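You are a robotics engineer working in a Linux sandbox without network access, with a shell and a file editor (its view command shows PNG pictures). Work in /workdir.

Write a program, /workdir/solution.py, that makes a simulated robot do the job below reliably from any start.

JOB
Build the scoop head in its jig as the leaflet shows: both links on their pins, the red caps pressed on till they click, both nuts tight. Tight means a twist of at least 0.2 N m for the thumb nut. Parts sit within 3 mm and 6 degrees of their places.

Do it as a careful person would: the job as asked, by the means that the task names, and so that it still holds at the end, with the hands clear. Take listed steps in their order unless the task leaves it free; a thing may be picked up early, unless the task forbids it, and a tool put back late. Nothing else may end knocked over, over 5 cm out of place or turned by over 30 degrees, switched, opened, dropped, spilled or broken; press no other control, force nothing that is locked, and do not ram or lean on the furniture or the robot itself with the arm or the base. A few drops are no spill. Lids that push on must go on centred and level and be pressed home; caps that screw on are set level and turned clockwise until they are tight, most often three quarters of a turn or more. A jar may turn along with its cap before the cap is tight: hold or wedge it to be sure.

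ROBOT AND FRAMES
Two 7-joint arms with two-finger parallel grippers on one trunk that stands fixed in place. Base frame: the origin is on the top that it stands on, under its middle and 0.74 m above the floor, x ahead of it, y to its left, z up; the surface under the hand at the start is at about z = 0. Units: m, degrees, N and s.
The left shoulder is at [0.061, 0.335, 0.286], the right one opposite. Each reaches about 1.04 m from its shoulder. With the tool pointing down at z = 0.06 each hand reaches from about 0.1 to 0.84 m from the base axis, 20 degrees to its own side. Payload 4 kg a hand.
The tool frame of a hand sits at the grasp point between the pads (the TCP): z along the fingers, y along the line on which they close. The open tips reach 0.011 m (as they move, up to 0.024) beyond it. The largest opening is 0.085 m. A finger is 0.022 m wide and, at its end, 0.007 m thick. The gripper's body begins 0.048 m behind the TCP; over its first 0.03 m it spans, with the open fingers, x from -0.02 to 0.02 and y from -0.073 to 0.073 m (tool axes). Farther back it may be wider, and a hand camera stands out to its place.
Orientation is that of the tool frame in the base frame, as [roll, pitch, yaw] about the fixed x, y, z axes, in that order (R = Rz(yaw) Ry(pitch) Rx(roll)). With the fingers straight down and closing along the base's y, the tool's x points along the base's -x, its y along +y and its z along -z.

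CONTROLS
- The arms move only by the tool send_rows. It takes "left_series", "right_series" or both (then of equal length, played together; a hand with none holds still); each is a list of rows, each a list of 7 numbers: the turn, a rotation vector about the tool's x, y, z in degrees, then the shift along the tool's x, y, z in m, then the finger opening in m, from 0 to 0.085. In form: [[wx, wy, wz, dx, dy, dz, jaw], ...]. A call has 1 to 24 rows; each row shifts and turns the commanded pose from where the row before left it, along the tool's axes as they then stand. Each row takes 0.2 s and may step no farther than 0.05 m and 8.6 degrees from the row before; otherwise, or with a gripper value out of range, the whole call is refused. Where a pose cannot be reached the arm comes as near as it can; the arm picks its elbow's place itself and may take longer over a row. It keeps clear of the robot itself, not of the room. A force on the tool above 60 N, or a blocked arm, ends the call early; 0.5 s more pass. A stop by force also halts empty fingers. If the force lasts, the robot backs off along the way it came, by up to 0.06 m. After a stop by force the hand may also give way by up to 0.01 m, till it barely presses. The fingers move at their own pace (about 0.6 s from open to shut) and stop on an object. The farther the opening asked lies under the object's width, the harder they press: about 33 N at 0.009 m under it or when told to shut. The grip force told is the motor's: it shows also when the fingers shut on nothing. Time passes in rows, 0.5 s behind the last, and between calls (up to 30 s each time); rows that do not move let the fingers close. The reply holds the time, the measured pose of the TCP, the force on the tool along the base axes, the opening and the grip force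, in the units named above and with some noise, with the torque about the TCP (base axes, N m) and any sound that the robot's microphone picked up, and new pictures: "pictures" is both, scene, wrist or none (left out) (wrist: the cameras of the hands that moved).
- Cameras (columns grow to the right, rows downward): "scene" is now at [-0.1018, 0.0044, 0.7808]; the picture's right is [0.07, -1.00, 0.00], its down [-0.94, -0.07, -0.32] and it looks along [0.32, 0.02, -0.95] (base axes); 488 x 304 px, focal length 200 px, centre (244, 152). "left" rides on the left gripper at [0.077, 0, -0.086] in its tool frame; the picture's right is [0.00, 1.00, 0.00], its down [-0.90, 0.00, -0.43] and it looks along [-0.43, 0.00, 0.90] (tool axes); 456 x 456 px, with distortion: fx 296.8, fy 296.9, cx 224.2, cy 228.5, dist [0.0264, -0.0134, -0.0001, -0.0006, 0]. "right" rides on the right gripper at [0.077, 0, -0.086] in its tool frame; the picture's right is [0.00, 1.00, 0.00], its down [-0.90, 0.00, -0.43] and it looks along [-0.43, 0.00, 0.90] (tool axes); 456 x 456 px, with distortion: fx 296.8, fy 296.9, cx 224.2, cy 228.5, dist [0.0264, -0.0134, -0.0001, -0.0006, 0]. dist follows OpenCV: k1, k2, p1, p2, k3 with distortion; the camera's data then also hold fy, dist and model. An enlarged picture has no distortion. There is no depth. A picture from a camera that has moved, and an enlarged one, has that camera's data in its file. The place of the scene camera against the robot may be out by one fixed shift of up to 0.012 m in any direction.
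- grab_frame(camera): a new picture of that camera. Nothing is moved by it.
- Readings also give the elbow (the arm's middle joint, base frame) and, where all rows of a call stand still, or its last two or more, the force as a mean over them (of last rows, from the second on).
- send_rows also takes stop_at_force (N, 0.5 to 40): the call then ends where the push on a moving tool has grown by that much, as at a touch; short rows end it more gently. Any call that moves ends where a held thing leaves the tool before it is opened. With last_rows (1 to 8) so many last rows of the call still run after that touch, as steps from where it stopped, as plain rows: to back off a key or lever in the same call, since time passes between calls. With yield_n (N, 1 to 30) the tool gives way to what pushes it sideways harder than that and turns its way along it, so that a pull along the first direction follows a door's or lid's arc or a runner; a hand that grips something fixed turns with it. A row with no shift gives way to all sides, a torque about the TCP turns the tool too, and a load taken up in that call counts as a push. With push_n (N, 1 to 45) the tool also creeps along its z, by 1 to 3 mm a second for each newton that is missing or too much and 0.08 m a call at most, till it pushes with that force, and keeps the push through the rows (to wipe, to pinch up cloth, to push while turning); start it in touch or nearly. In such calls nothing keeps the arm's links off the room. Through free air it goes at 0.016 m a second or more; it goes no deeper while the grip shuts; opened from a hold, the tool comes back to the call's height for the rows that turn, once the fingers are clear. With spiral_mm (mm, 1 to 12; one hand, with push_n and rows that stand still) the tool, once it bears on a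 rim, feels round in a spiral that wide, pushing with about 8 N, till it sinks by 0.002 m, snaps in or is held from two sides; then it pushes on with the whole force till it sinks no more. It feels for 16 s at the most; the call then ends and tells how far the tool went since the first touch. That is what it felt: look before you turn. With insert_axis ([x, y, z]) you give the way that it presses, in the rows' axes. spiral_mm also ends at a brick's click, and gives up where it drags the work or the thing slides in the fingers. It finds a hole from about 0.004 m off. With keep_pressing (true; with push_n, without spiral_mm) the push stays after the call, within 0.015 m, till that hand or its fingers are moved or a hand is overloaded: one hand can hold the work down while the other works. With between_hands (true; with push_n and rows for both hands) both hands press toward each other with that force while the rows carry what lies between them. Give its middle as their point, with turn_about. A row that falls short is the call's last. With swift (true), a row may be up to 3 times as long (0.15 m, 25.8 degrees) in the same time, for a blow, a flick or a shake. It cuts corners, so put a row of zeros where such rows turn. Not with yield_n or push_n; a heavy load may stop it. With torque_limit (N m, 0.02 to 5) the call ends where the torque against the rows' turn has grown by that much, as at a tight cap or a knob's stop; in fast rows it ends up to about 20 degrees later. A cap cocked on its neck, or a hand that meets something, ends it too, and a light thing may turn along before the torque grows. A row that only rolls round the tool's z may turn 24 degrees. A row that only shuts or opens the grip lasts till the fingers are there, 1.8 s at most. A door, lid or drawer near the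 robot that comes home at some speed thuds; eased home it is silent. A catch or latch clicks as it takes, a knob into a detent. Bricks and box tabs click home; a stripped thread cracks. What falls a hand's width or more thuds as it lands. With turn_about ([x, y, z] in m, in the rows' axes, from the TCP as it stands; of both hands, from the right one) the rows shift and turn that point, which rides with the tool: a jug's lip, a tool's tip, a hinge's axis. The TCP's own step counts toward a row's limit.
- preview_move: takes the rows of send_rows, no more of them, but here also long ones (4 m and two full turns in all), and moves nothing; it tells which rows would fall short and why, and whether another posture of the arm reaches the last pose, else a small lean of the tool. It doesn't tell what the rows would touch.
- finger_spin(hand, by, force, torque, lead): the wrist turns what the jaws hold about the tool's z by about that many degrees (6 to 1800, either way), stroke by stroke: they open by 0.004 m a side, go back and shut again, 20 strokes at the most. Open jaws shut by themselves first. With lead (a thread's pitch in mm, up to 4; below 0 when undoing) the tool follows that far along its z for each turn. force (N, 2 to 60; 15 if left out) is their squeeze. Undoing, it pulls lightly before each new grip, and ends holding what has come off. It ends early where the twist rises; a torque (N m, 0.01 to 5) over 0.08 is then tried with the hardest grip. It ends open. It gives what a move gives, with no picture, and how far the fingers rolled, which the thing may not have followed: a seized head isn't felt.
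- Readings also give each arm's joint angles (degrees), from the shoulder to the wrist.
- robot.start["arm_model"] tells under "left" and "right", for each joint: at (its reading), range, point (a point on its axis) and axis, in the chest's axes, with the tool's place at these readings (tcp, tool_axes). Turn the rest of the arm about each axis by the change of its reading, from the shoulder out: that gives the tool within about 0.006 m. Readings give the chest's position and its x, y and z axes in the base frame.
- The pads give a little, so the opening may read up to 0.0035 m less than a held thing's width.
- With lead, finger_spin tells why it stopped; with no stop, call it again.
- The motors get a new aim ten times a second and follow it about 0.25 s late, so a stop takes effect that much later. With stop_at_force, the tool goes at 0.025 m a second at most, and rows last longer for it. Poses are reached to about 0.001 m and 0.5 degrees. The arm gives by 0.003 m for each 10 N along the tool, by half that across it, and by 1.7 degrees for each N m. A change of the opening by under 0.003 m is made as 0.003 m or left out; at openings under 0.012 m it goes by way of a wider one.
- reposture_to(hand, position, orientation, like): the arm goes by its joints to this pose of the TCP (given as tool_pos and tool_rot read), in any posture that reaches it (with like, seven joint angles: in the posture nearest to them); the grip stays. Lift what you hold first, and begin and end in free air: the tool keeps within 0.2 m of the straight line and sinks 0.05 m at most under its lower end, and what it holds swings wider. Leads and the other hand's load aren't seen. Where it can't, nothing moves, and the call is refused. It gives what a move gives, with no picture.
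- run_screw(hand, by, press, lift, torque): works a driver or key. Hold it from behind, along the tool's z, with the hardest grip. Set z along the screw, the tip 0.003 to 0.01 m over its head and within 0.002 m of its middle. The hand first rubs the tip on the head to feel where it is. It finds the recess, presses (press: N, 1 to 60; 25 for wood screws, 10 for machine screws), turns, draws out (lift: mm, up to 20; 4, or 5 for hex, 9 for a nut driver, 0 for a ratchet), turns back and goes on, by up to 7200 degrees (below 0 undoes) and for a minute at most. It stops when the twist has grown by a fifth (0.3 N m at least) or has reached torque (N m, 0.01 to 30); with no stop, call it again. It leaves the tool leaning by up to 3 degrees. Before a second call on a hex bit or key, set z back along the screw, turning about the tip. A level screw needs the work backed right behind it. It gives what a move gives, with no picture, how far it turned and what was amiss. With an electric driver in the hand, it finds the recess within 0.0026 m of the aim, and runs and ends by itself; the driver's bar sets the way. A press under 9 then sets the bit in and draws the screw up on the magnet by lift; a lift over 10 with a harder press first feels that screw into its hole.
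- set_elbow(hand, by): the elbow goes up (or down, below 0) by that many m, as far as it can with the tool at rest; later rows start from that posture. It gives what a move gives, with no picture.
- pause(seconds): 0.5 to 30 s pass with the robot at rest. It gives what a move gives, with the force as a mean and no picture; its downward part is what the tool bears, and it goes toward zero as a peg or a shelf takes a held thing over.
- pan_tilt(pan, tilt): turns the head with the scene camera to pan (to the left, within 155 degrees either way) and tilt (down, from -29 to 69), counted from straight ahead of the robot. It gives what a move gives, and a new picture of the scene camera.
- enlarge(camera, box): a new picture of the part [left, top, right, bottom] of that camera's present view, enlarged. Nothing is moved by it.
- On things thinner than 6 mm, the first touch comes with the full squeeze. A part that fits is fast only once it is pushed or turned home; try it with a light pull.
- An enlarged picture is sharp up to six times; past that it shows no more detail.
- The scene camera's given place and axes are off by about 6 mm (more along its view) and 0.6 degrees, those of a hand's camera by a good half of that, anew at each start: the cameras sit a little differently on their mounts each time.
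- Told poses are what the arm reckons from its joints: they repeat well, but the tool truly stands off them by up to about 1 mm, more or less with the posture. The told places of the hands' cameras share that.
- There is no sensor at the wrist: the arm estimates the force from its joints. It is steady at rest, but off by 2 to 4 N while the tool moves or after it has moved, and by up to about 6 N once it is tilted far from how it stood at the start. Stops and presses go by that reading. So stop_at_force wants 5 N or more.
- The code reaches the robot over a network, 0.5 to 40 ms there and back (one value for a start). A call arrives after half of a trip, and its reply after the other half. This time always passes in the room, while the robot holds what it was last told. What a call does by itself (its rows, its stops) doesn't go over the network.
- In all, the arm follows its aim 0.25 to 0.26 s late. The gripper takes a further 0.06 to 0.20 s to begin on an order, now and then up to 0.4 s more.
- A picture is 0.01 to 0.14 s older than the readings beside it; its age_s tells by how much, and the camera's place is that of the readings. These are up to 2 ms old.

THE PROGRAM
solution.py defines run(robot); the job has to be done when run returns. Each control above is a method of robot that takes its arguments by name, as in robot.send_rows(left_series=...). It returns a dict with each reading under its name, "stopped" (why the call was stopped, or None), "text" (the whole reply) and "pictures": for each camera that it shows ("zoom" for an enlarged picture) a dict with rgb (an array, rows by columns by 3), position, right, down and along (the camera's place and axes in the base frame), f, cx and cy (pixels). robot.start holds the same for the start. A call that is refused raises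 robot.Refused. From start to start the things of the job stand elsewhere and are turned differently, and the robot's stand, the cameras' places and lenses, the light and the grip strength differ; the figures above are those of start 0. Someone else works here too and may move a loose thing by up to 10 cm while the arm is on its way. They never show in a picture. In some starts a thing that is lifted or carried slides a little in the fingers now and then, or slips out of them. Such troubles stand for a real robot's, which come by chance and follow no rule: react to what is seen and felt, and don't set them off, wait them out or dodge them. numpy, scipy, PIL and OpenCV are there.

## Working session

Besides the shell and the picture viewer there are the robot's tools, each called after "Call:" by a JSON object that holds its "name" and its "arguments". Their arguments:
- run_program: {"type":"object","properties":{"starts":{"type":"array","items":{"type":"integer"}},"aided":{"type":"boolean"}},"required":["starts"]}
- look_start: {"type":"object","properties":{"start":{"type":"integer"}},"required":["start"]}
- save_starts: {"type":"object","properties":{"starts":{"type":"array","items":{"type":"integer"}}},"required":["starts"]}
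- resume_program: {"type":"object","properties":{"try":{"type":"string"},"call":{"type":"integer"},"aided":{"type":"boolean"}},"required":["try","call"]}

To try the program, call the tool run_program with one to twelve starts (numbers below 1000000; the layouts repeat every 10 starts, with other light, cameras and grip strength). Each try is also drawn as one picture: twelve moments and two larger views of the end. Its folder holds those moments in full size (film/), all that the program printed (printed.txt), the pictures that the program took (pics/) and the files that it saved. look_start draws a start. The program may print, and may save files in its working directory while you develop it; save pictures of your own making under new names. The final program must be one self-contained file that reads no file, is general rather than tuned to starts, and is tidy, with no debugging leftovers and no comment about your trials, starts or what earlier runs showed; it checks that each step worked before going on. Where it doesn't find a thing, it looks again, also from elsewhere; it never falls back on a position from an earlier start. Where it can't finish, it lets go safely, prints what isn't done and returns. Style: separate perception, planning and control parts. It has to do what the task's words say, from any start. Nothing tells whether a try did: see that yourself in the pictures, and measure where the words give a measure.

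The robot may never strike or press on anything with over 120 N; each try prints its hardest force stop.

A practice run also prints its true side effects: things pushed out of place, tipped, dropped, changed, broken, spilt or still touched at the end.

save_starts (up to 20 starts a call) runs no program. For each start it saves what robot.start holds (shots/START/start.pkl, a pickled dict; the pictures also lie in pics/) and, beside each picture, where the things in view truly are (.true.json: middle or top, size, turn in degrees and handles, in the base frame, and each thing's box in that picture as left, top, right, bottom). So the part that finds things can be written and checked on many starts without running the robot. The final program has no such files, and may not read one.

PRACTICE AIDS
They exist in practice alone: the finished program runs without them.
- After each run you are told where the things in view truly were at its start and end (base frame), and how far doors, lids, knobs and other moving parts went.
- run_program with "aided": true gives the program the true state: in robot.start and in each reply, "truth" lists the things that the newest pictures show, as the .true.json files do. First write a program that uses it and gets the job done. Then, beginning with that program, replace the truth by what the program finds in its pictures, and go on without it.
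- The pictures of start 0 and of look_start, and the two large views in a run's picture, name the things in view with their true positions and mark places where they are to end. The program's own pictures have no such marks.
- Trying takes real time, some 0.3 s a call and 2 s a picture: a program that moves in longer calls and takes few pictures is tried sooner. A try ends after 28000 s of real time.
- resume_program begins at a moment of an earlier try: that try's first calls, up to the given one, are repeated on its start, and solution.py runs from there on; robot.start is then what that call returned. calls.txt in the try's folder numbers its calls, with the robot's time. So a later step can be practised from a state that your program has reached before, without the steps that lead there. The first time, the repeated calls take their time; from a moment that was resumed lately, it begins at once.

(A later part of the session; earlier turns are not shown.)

```bash
cd /workdir; wc -l src/*.py; cat src/10_geometry.py src/20_models.py
```

```text
   185 src/10_geometry.py
   423 src/20_models.py
   699 src/30_perception.py
    80 src/40_kinematics.py
   388 src/50_planning.py
   243 src/60_control.py
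   508 src/70_job.py
  2526 total
"""Builds the scoop head in its jig.

Lengths are in millimetres and angles in degrees; a pose is a 4 x 4 matrix.
The file has five parts: geometry, the models of things, perception, planning
and control. The job itself, in the leaflet's order, comes last.
"""
import copy
import itertools
import math
import re
from contextlib import suppress
from dataclasses import dataclass, replace
from functools import cached_property, lru_cache

import cv2
import numpy as np
from scipy.optimize import least_squares
from scipy.spatial import ConvexHull, cKDTree
from scipy.spatial.transform import Rotation


# =============================================================================
# Geometry
# =============================================================================

def shift(x=0.0, y=0.0, z=0.0):
    pose = np.eye(4)
    pose[:3, 3] = x, y, z
    return pose


def turn(axis, degrees):
    """A turn about the x (0), y (1) or z (2) axis."""
    c, s = math.cos(math.radians(degrees)), math.sin(math.radians(degrees))
    i, j = (axis + 1) % 3, (axis + 2) % 3
    pose = np.eye(4)
    pose[i, i], pose[i, j], pose[j, i], pose[j, j] = c, -s, s, c
    return pose


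def flat(x=0.0, y=0.0, z=0.0, yaw=0.0):
    return shift(x, y, z) @ turn(2, yaw)


def inv(pose):
    back = np.eye(4)
    back[:3, :3] = pose[:3, :3].T
    back[:3, 3] = -pose[:3, :3].T @ pose[:3, 3]
    return back


def carry(pose, points):
    return np.asarray(points, float) @ pose[:3, :3].T + pose[:3, 3]


def from_step(step):
    """The pose of a six-vector: a shift, then a rotation vector in degrees."""
    pose = shift(*step[:3])
    pose[:3, :3] = cv2.Rodrigues(np.radians(np.asarray(step[3:], float)))[0]
    return pose


def to_step(pose):
    return np.r_[pose[:3, 3], Rotation.from_matrix(pose[:3, :3]).as_rotvec(degrees=True)]


def yaw_of(pose):
    return math.degrees(math.atan2(pose[1, 0], pose[0, 0]))


def lean_of(pose):
    """How far the pose's z axis is from pointing up."""
    return math.degrees(math.acos(np.clip(pose[2, 2], -1, 1)))


def apart(a, b):
    """The level distance between two poses."""
    return float(np.hypot(*(a[:2, 3] - b[:2, 3])))


def raised(pose, by):
    return shift(z=by) @ pose


def wrap(degrees):
    return (degrees + 180.0) % 360.0 - 180.0


def rectangle(x0, x1, y0, y1):
    return np.array([(x0, y0), (x1, y0), (x1, y1), (x0, y1)], float)


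def circle(x, y, radius, count=16):
    angles = np.arange(count) * 2 * np.pi / count
    return np.c_[x + radius * np.cos(angles), y + radius * np.sin(angles)]


def at_height(outline, z):
    return np.c_[outline, np.full(len(outline), float(z))]


class Solids:
    """A union of prisms, each a list of planes with outward normals: its walls, then its two ends."""

    def __init__(self, pieces=()):
        self.pieces = list(pieces)

    @staticmethod
    def prism(outline, bottom, top):
        outline = np.asarray(outline, float)
        sides = np.roll(outline, -1, 0) - outline
        normals = np.c_[sides[:, 1], -sides[:, 0]] / np.hypot(*sides.T)[:, None]
        normals *= np.sign(normals[0] @ (outline[0] - outline.mean(0)))
        walls = np.c_[at_height(normals, 0), -(normals * outline).sum(1)]
        return Solids([np.r_[walls, [(0, 0, 1, -top), (0, 0, -1, bottom)]]])

    def __add__(self, other):
        return Solids(self.pieces + other.pieces)

    def moved(self, pose):
        back = inv(pose)
        return Solids(piece @ back for piece in self.pieces)

    def grown(self, by):
        return Solids(piece - (0, 0, 0, by) for piece in self.pieces)

    @cached_property
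    def _stack(self):
        starts = np.cumsum([0] + [len(piece) for piece in self.pieces[:-1]])
        return np.concatenate(self.pieces).astype(np.float32), starts

    def _heights(self, points):
        planes = self._stack[0]
        return planes[:, :3] @ np.asarray(points, np.float32).T + planes[:, 3:]

    def gaps(self, points):
        """About the distance from each piece (rows) to each point; below 0 inside."""
        starts = self._stack[1]
        ends = starts + [len(piece) - 2 for piece in self.pieces]
        both = np.maximum.reduceat(self._heights(points), np.c_[starts, ends].ravel())
        walls, lids = both[::2], both[1::2]
        return np.where((walls > 0) & (lids > 0), np.hypot(walls, lids), np.maximum(walls, lids))

    def distance(self, points):
        return self.gaps(points).min(0) if self.pieces else np.full(len(points), np.inf)

    def hide(self, eye, points):
        """Which points a piece hides from the eye."""
        if not self.pieces or not len(points):
            return np.zeros(len(points), bool)
        start = self._heights(points)
        slope = self._heights([eye]) - start
        cross = -start / np.where(slope == 0, 1e-9, slope)
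        enter = np.maximum.reduceat(np.where(slope < 0, cross, 0), self._stack[1])
        leave = np.minimum.reduceat(np.where(slope >= 0, cross, 1), self._stack[1])
        return (np.maximum(enter, 0) < np.minimum(leave, 1)).any(0)


def beads(start, end, radius, count=None):
    """Balls (x, y, z, radius) strung along a line."""
    count = count or int(math.dist(start, end) / radius) + 2
    return np.c_[np.linspace(start, end, count), np.full(count, float(radius))]


def carry_balls(pose, balls):
    return np.c_[carry(pose, balls[:, :3]), balls[:, 3]]


def ball_gap(these, those):
    """The least distance between two sets of balls."""
    a, b = these[:, :3], those[:, :3]
    squares = (a * a).sum(1)[:, None] + (b * b).sum(1) - 2 * a @ b.T
    return float((np.sqrt(np.maximum(squares, 0)) - these[:, 3:] - those[:, 3]).min())


def balls_hide(balls, eye, points):
    """Which points a ball hides from the eye."""
    if not len(balls) or not len(points):
        return np.zeros(len(points), bool)
    rays, centres = points - eye, balls[:, :3] - eye
    lengths = np.linalg.norm(rays, axis=1)[:, None]
    along = rays @ centres.T / lengths
    nearest = np.clip(along, 0, lengths)
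    squares = (centres ** 2).sum(1) - 2 * along * nearest + nearest ** 2
    return (squares < balls[:, 3] ** 2).any(1)
# =============================================================================
# Models of the things and of the robot
# =============================================================================

(BLUE, WOOD, NEUTRAL, PALE, WHITE, DARK, RED, ORANGE, YELLOW, GREEN, NOT_BLUE,
 BLOCKED) = (1 << bit for bit in range(12))


ACROSS, ALL_ROUND = (0, 180), tuple(range(0, 360, 30))


@dataclass(frozen=True)
class Grip:
    """Where a part can be held."""
    spots: list             # x and y on the part, the best first
    top: float              # height of the part there
    depth: float            # how far the fingertips reach down from that
    width: float
    yaws: tuple = ACROSS    # at 0 the fingers close along the part's y axis


class Shape:
    """A rigid thing: its solid pieces, the edges it shows and its colours.

    Its frame lies on its underside with z up. `symmetry` is the least turn
    about z that leaves it the same, or 0 for a round thing. It is put into
    the jig by `grip`; the spare grips only serve to move it on the table.
    """

    def __init__(self, name, paint, grain, anchor, symmetry=360, grip=None, spare_grips=()):
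        self.name, self.paint, self.grain, self.roughness = name, paint, grain, 0.12
        self.anchor, self.symmetry = np.array(anchor, float), symmetry
        self.grip, self.spare_grips = grip, spare_grips
        self.reversible = False     # whether either face may be up
        self.even = False           # whether all edges count alike
        self.patch_paints = [paint]     # the colours that it shows however it lies, by a strict and a wide measure
        self.solids = Solids()
        self.corners, self.painted_corners, self.marks = np.empty((3, 0, 3))
        self.mark_paints = np.empty(0, int)
        self.edges = np.empty((0, 7))    # point, direction, weight
        self.walls, self.domes = [], []

    def __repr__(self):
        return self.name

    def block(self, outline, bottom, top, painted=True):
        corners = np.r_[at_height(outline, bottom), at_height(outline, top)]
        self.solids += Solids.prism(outline, bottom, top)
        self.corners = np.r_[self.corners, corners]
        if painted:
            self.painted_corners = np.r_[self.painted_corners, corners]

    def mark(self, points, paint=None):
        """Points at which a picture should show a colour."""
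        self.marks = np.r_[self.marks, points]
        self.mark_paints = np.r_[self.mark_paints, np.full(len(points), paint or self.paint)]

    def patch(self, x0, x1, y0, y1, z, columns, rows, paint=None):
        grid = itertools.product(np.linspace(x0, x1, columns), np.linspace(y0, y1, rows), [z])
        self.mark(np.array(list(grid)), paint)

    def line(self, start, end, weight=1.0):
        self.edges = np.r_[self.edges, edge_samples(start, end, self.grain / 2, weight)]

    def rim(self, outline, z, weight=1.0, closed=True):
        points = at_height(outline, z)
        for start, end in list(zip(points, np.roll(points, -1, 0)))[:None if closed else -1]:
            self.line(start, end, weight)

    def arc(self, x, y, radius, z, weight=1.0, first=0, last=360):
        count = max(10, int(radius * math.radians(last - first) / self.grain * 2))
        angles = np.radians(first + (np.arange(count) + 0.5) / count * (last - first))
        c, s, one = np.cos(angles), np.sin(angles), np.ones(count)
        samples = np.c_[x + radius * c, y + radius * s, z * one, -s, c, 0 * one, weight * one]
        self.edges = np.r_[self.edges, samples]

    def wall(self, outline, bottom, top, weight=1.0):
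        """An upright wall round a convex outline; where it turns away from the eye, it shows an edge."""
        self.walls.append((outline, Solids.prism(outline, bottom, top).pieces[0][:-2], bottom, top, weight))

    def rod(self, x, y, radius, bottom, top, weight=1.0, bevel=0.0):
        self.block(circle(x, y, radius), bottom, top, painted=not bevel)
        self.wall(circle(x, y, radius, 64), bottom, top - bevel, weight)

    def pin(self, x, y, bottom, top):
        self.rod(x, y, 2.97, bottom, top, 0.7, bevel=2)
        self.arc(x, y, 2, top)

    def dome(self, radius, bottom, top, weight=1.0):
        """The top slice of a ball about the z axis, whose outline depends on the eye."""
        ball = (radius ** 2 + (top - bottom) ** 2) / (2 * (top - bottom))
        self.block(circle(0, 0, 0.62 * radius), bottom, (bottom + top) / 2)
        self.block(circle(0, 0, 0.5, 3), bottom, top)
        self.domes.append((np.array([0, 0, top - ball]), ball, bottom, weight))

    def edges_from(self, eye):
        found = [self.edges]
        for middle, radius, bottom, weight in self.domes:
            across, ring = np.linalg.svd((eye - middle)[None])[2][1:], circle(0, 0, 1, 60)
            points = middle + radius * ring @ across
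            samples = np.c_[points, ring[:, ::-1] * (-1, 1) @ across, np.full(len(ring), weight)]
            found.append(samples[points[:, 2] > bottom + 0.3])
        for outline, planes, bottom, top, weight in self.walls:
            facing = planes @ (*eye, 1) > 0
            found += [edge_samples((*foot, bottom), (*foot, top), self.grain / 2, weight)
                      for foot in outline[facing != np.roll(facing, 1)]]
        edges = np.concatenate(found)
        edges[:, 6] = np.where(self.even, 1.0, edges[:, 6])
        return edges[edges[:, 6] > 0]

    @cached_property
    def fallen(self):
        """The shape as it is sought when any side may be up: all edges count alike and may be a little off."""
        shape = copy.copy(self)
        shape.even, shape.roughness = True, 0.3
        return shape

    @cached_property
    def rests(self):
        """The rotations in which it lies still on a table."""
        faces, downs = ConvexHull(self.corners).equations, []
        for face in faces[np.argsort(-faces @ (*self.centre, 1))]:
            foot = self.centre - face[:3] * (face @ (*self.centre, 1))
            down = face[:3] if self.symmetry else np.array([math.hypot(*face[:2]), 0, face[2]])
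            if (faces @ (*foot, 1)).max() < 1 and all(down @ other < 0.99 for other in downs):
                downs.append(down)
        return [(turn(1, 180 - math.degrees(math.acos(np.clip(z, -1, 1))))
                 @ turn(2, -math.degrees(math.atan2(y, x))))[:3, :3] for x, y, z in downs]

    @cached_property
    def centre(self):
        return (self.corners.min(0) + self.corners.max(0)) / 2

    @cached_property
    def radius(self):
        return float(np.linalg.norm(self.corners - self.centre, axis=1).max())

    @cached_property
    def sizes(self):
        """Its thickness, width and length."""
        return np.sort(np.ptp(self.painted_corners, axis=0))

    @cached_property
    def height(self):
        return float(self.corners[:, 2].max())

    @cached_property
    def balls(self):
        """Small balls that stand in for the thing while it is carried."""
        points = np.r_[self.marks, self.corners[::2]]
        return np.c_[points, np.zeros(len(points))]


def edge_samples(start, end, spacing, weight):
    start, end = np.asarray(start, float), np.asarray(end, float)
    length = np.linalg.norm(end - start)
    count = max(2, round(length / spacing))
    points = start + np.outer((np.arange(count) + 1) / (count + 1), end - start)
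    return np.c_[points, np.tile(np.r_[(end - start) / length, weight], (count, 1))]


PIVOT_Y, PIVOT_TOP = 14.0, 78.0
STUD_XS, STUD_TOP = (-75.0, -125.0), 97.0
PLATE_TOP, BLOCK_TOP, LINK_LEVEL, CAP_LEVEL, COVER_LEVEL, NUT_LEVEL = 21.3, 52.0, 61.0, 69.0, 71.0, 79.0
JAW_PIN, JAW_PIN_TOP = (21.0, 22.0), 57.5
SLIDER_PIN_Y, SLIDER_PIN_TOP, SLIDER_X = 12.0, 17.6, -45.0
LINK_SPAN, NUT_PITCH = 70.25, 1.0


def make_jig():
    """The origin lies between the pivots; x runs from the studs to the pad."""
    shape = Shape("jig", WOOD, 10, (-30, 0, 15.6))
    board = rectangle(-164.5, 104.4, -65.6, 65.6)
    shape.block(board, 0, 15.6)
    shape.rim(board, 15.6, 0.7)
    shape.rim(rectangle(-125.3, -45, -58.3, -42), 15.7, 3)
    boxes = [(13.8, 95, -45.9, 45.9, 15.6, PLATE_TOP), (-152, 12.9, -26, 26, 15.6, PLATE_TOP),
             (-143.5, -32.6, -19.9, 19.9, PLATE_TOP, BLOCK_TOP),
             (-31, -13.3, 26, 46, 15.6, 24), (-31, -13.3, -46, -26, 15.6, 24)]
    for *sides, bottom, top in boxes:
        shape.block(rectangle(*sides), bottom, top)
        shape.rim(rectangle(*sides), top)
    for side in (1, -1):
        shape.pin(0, side * PIVOT_Y, PLATE_TOP, PIVOT_TOP)
        shape.rod(42, side * 52.5, 5, 15.6, 37.8, 0.5, bevel=2)
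        shape.patch(-145, 85, side * 62, side * 62, 15.6, 12, 1)
    for x in STUD_XS:
        shape.pin(x, 0, BLOCK_TOP, STUD_TOP)
    shape.patch(-160, 101, -45, 45, 15.6, 2, 6)
    shape.patch(22, 88, -38, 38, PLATE_TOP, 5, 5, NEUTRAL)
    shape.patch(-135, 0, -12, 12, BLOCK_TOP, 6, 2, NEUTRAL)
    return shape


def make_jaw(side):
    """The jaw for the pivot on that side; the origin is the middle of its hub."""
    top, pin = 39.6, (JAW_PIN[0], side * JAW_PIN[1])
    shape = Shape("left jaw" if side > 0 else "right jaw", DARK | NEUTRAL, 6, (57.2, side * 1.4, top),
                  grip=Grip([(-3, 0), (-5, 0)], top, 11.0, 18.0),
                  spare_grips=[Grip([pin], JAW_PIN_TOP, 15.5, 6.0, ALL_ROUND)])
    shape.patch_paints = [DARK, DARK | NEUTRAL | YELLOW]
    mirror = np.array([1, side])
    body = mirror * np.array([(91.5, -13.4), (88.7, 3.7), (78.8, 18.6), (62, 28.6), (42.2, 31.6),
                              (24.1, 30.6), (12, 25.5), (12, -13.4)])
    shape.block(body, 0, top)
    shape.rim(body, top)
    shape.rim(body, 0, 0.3)
    shape.wall(body, 0, top, 0.7)
    shape.rim(mirror * rectangle(39.9, 74.5, -9.37, 12.15), top + 0.05, 3)
    shape.block(rectangle(6, 12, -6, 6), 0, top)
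    shape.rod(0, 0, 9, 0, top)
    for z, weight in ((top, 1), (0, 0)):
        shape.arc(0, 0, 9, z, 1.5 * weight, 50, 310)
        shape.arc(0, 0, 3.2, z, 0.7 * weight)
    shape.pin(*pin, top, JAW_PIN_TOP)
    shape.patch(42.5, 72, side * -7, side * 9.5, top, 6, 4, YELLOW)
    inside = body * 0.9 + 0.1 * body.mean(0)
    inside = np.r_[inside, (inside + np.roll(inside, 1, 0)) / 2, circle(0, 0, 6.5, 8)]
    shape.mark(at_height(inside, top))
    shape.mark(at_height(inside[::2], 4), shape.paint | YELLOW)
    return shape


def make_bush():
    shape = Shape("bush", YELLOW, 2, (0, 0, 11), 0, Grip([(0, 0)], 19.0, 14.0, 12.0))
    shape.reversible = True
    shape.rod(0, 0, 6, 0, 19)
    shape.arc(0, 0, 6, 19)
    shape.arc(0, 0, 3.2, 19)
    shape.arc(0, 0, 3.2, 0)
    shape.arc(0, 0, 6, 0, 0.3)
    shape.mark(at_height(circle(0, 0, 4.7, 12), 19))
    for z in (3, 10):
        shape.mark(at_height(circle(0, 0, 4.5, 8), z), YELLOW | DARK)
    return shape


def make_slider():
    """The origin lies between the two pins."""
    top = 9.0
    shape = Shape("slider", PALE, 4, (-48, 0, top), grip=Grip([(-50, 0), (-35, 0), (-70, 0)], top, 7.0, 26.2),
                  spare_grips=[Grip([(-98, 0)], top, 7.0, 26.2), Grip([(0, 0)], top, 7.0, 38.2),
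                               Grip([(0, SLIDER_PIN_Y), (0, -SLIDER_PIN_Y)], SLIDER_PIN_TOP, 7.5, 6.0, ALL_ROUND)])
    shape.patch_paints = [WHITE, PALE, NEUTRAL]
    outline = [(9, -19.1), (9, 19.1), (-9, 19.1), (-9, 13.1), (-111, 13.1), (-111, -13.1),
               (-9, -13.1), (-9, -19.1)]
    shape.rim(outline, top)
    shape.rim(outline, 0, 0.3)
    shape.block(rectangle(-9, 9, -19.1, 19.1), 0, top)
    shape.wall(rectangle(-9, 9, -19.1, 19.1), 0, top, 0.5)
    shape.wall(rectangle(-111, 0, -13.1, 13.1), 0, top, 0.5)
    for x0, x1 in ((-12.75, -9), (-62.8, -36.8), (-111, -86.9)):
        shape.block(rectangle(x0, x1, -6.3, 6.3), 0, top)
    for x0, x1 in ((-36.8, -12.75), (-86.9, -62.8)):
        shape.rim(rectangle(x0, x1, -6.3, 6.3), top)
        shape.rim(rectangle(x0, x1, -6.3, 6.3), 0, 0)
        shape.patch(x0 + 7, x1 - 7, 0, 0, top / 2, 3, 1, BLUE | DARK | WOOD | GREEN)
    for side in (1, -1):
        shape.block(rectangle(-111, -9, side * 6.3, side * 13.1), 0, top)
        shape.pin(0, side * SLIDER_PIN_Y, top, SLIDER_PIN_TOP)
    shape.patch(-108, -12, -10, 10, top, 12, 2)
    shape.patch(-6, 6, -17, 17, top, 3, 2)
    shape.patch(-6, 6, -16, 16, top, 2, 2)
    shape.patch(-105, 5, 0, 0, top, 3, 1)
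    return shape


def make_link():
    top, half = 8.0, LINK_SPAN / 2
    shape = Shape("link", ORANGE, 3, (0, 0, top), 180, Grip([(-11, 0)], top, 6.4, 11.4),
                  [Grip([(half, 0)], top, 6.4, 13.6, ALL_ROUND)])
    shape.reversible = True
    shape.block(rectangle(4 - half, half - 4, -5.7, 5.7), 0, top)
    for side in (1, -1):
        shape.line((5 - half, side * 5.7, top), (half - 5, side * 5.7, top))
        shape.line((5 - half, side * 5.7, 0), (half - 5, side * 5.7, 0), 0.3)
        shape.rod(side * half, 0, 6.8, 0, top)
        shape.arc(side * half, 0, 6.8, top, 1.5, -20 - 90 * side, 200 - 90 * side)
        shape.arc(side * half, 0, 6.8, 0, 0.3, -20 - 90 * side, 200 - 90 * side)
        shape.arc(side * half, 0, 3.3, top, 1.5)
        shape.mark(at_height(circle(side * half, 0, 5, 6), top))
    shape.patch(7 - half, half - 7, -3.8, 3.8, top, 10, 2)
    return shape


def make_cap():
    shape = Shape("cap", RED, 2, (0, 0, 8), 0, Grip([(0, 0)], 14.5, 11.5, 14.0))
    shape.rod(0, 0, 7, 0, 12)
    shape.dome(7, 12, 15.2, 2)
    shape.arc(0, 0, 7, 12)
    shape.arc(0, 0, 7, 0, 0.5)
    shape.arc(0, 0, 3.1, 0, 1.5)
    for z in (2, 7, 12):
        shape.mark(at_height(circle(0, 0, 5, 8), z))
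    return shape


def make_cover():
    """The origin lies between the two holes for the pivots."""
    top = 8.0
    shape = Shape("cover", GREEN, 6, (-66, 0, top), grip=Grip([(-66, 0), (-85, 0), (-100, 0)], top, 6.4, 45.8),
                  spare_grips=[Grip([(-40, 0), (-120, 0), (-12, 0)], top, 6.4, 45.8)])
    shape.reversible = True
    outline = rectangle(-140, 7.9, -22.9, 22.9)
    shape.block(outline, 0, top)
    shape.rim(outline, top)
    shape.rim(outline, 0, 0.3)
    shape.wall(outline, 0, top)
    for x, y in [(0, PIVOT_Y), (0, -PIVOT_Y)] + [(x, 0) for x in STUD_XS]:
        shape.arc(x, y, 3.6, top, 2)
    shape.patch(-137, 5, -20, 20, top, 12, 2)
    shape.patch(-137, 5, -7, 7, top, 5, 2)
    return shape


def make_nut():
    shape = Shape("nut", DARK, 3, (0, 0, 13), 0, Grip([(0, 0)], 18.0, 12.0, 26.5))
    shape.roughness, shape.patch_paints = 0.25, [DARK, DARK | NEUTRAL]
    shape.rod(0, 0, 9.4, 0, 6, 0.5)
    shape.rod(0, 0, 13, 6, 17, 0.7)
    shape.block(circle(0, 0, 11.7), 17, 18)
    for radius, z, weight in ((11.7, 18, 1), (3.25, 18, 2), (12.8, 17, 0), (13, 6, 0.7), (9.4, 0, 0.3), (3.25, 0, 2)):
        shape.arc(0, 0, radius, z, weight)
    shape.mark(at_height(circle(0, 0, 7, 8), 17))
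    for z in (9, 17):
        shape.mark(at_height(circle(0, 0, 11, 12), z))
    return shape


def make_board():
    """The small wooden board that a link lies on."""
    shape = Shape("board", WOOD, 10, (0, 0, 8), 180)
    outline = rectangle(-65, 65, -85, 85)
    shape.block(outline, 0, 8)
    shape.rim(outline, 8)
    shape.patch(-60, 60, -80, 80, 8, 7, 9, WOOD | ORANGE)
    return shape


def make_leaflet():
    """A sheet that leans back along its y axis, with its stand under it."""
    shape = Shape("leaflet", NOT_BLUE, 20, (0, 0, 132))
    profile = [(-96.5, 0), (100, 0), (58, 267), (48, 267)]
    shape.solids = Solids.prism(profile, -210, 210).moved(turn(2, 90) @ turn(0, 90))
    shape.corners = np.array([(x, y, z) for x in (-210, 210) for y, z in profile], float)
    sheet = np.array([(-210, -96.5, 2), (210, -96.5, 2), (210, 48, 265), (-210, 48, 265)])
    for start, end in zip(sheet, np.roll(sheet, -1, 0)):
        shape.line(start, end)
    for up in (0.03, 0.12, 0.25, 0.4, 0.6):
        y, z = 144.5 * up - 96.5, 265 * up
        shape.patch(-200, 200, y, y, z, 9, 1)
        shape.patch(-222, 222, y, y, z, 2, 1, BLUE)
    shape.patch(-200, 200, -108, -108, 0, 12, 1, BLUE)
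    return shape


JIG, BOARD, LEAFLET = make_jig(), make_board(), make_leaflet()
JAWS = {1: make_jaw(1), -1: make_jaw(-1)}
BUSH, SLIDER, LINK, CAP, COVER, NUT = make_bush(), make_slider(), make_link(), make_cap(), make_cover(), make_nut()
PARTS_LIST = {JAWS[1]: 1, JAWS[-1]: 1, BUSH: 2, SLIDER: 1, LINK: 2, CAP: 2, COVER: 1, NUT: 2}


@dataclass(eq=False)
class Thing:
    shape: Shape
    pose: np.ndarray
    sure: bool = False      # whether close views have shown how it lies

    @property
    def solids(self):
        return self.shape.solids.moved(self.pose)

    @property
    def centre(self):
        return carry(self.pose, self.shape.centre)

    @property
    def toppled(self):
        return lean_of(self.pose) > 8


def tipped(shape, rotation):
    """The pose of a part that lies on the table, turned like that."""
    return raised(rotation, -carry(rotation, shape.corners)[:, 2].min())


def solids_of(things):
    return sum((thing.solids for thing in things), Solids())


# The camera mast and its foot, in the base frame.
MAST = np.r_[beads((-5, 0, 106), (-165, 0, 740), 21), beads((0, 0, 10), (0, 0, 60), 49),
             beads((-90, 14, 106), (57, 14, 106), 18), beads((-90, -14, 106), (57, -14, 106), 18),
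             [(-79, 0, 104, 38)]]
HEAD = np.array([(-140.0, 0, 780, 80)])

UPPER_ARM, FOREARM, WRIST_TO_TCP = 420.8, 314.3, 309.4
PAD_HALF_WIDTH, WIDEST_OPENING = 11.0, 85.0


def tip_reach(opening):
    """How far the fingertips stand beyond the TCP; they swing on short links."""
    return math.sqrt(57.5 ** 2 - (opening / 2 - 5.5) ** 2) - 33.1


@lru_cache
def finger_balls(opening):
    half, tip = opening / 2, tip_reach(opening)
    pad = [(x, half + 3.6, tip - z, 3.6) for x in (-7.4, -2.5, 2.5, 7.4) for z in (3.6, 8.5, 13.5)]
    pad += [(x, half + 10, tip - z, 3.6) for x in (-4, 0, 4) for z in (8, 13.5)]
    pad += [(x, half + 6.8, tip - z, 6.8) for x in (-4.5, 4.5) for z in (19, 25, 31)]
    pad += [(x, half + y, tip, 0) for x in (-PAD_HALF_WIDTH, 0, PAD_HALF_WIDTH) for y in (0, 7)]
    knuckle = 55 + opening / 12, -63 - opening / 3.5
    links = [beads((x, *a), (x, *b), 9) for x in (-7, 7) for a, b in
             (((half + 9, tip - 38), (half + 24, tip - 51)), ((half + 24, tip - 51), knuckle))]
    links += [beads((x, half + 7, tip - 45), (x, 13, -77), 9) for x in (-11, 11)]
    finger = np.concatenate([pad] + links)
    return np.r_[finger, finger * (1, -1, 1, 1)]


# The palm, the camera with its bracket and the wrist, in the tool frame.
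PALM = np.r_[beads((0, -22, -70), (0, 22, -70), 22), beads((0, 0, -100), (0, 0, -WRIST_TO_TCP), 45),
             beads((50, 0, -135), (85, 0, -108), 26)]
```

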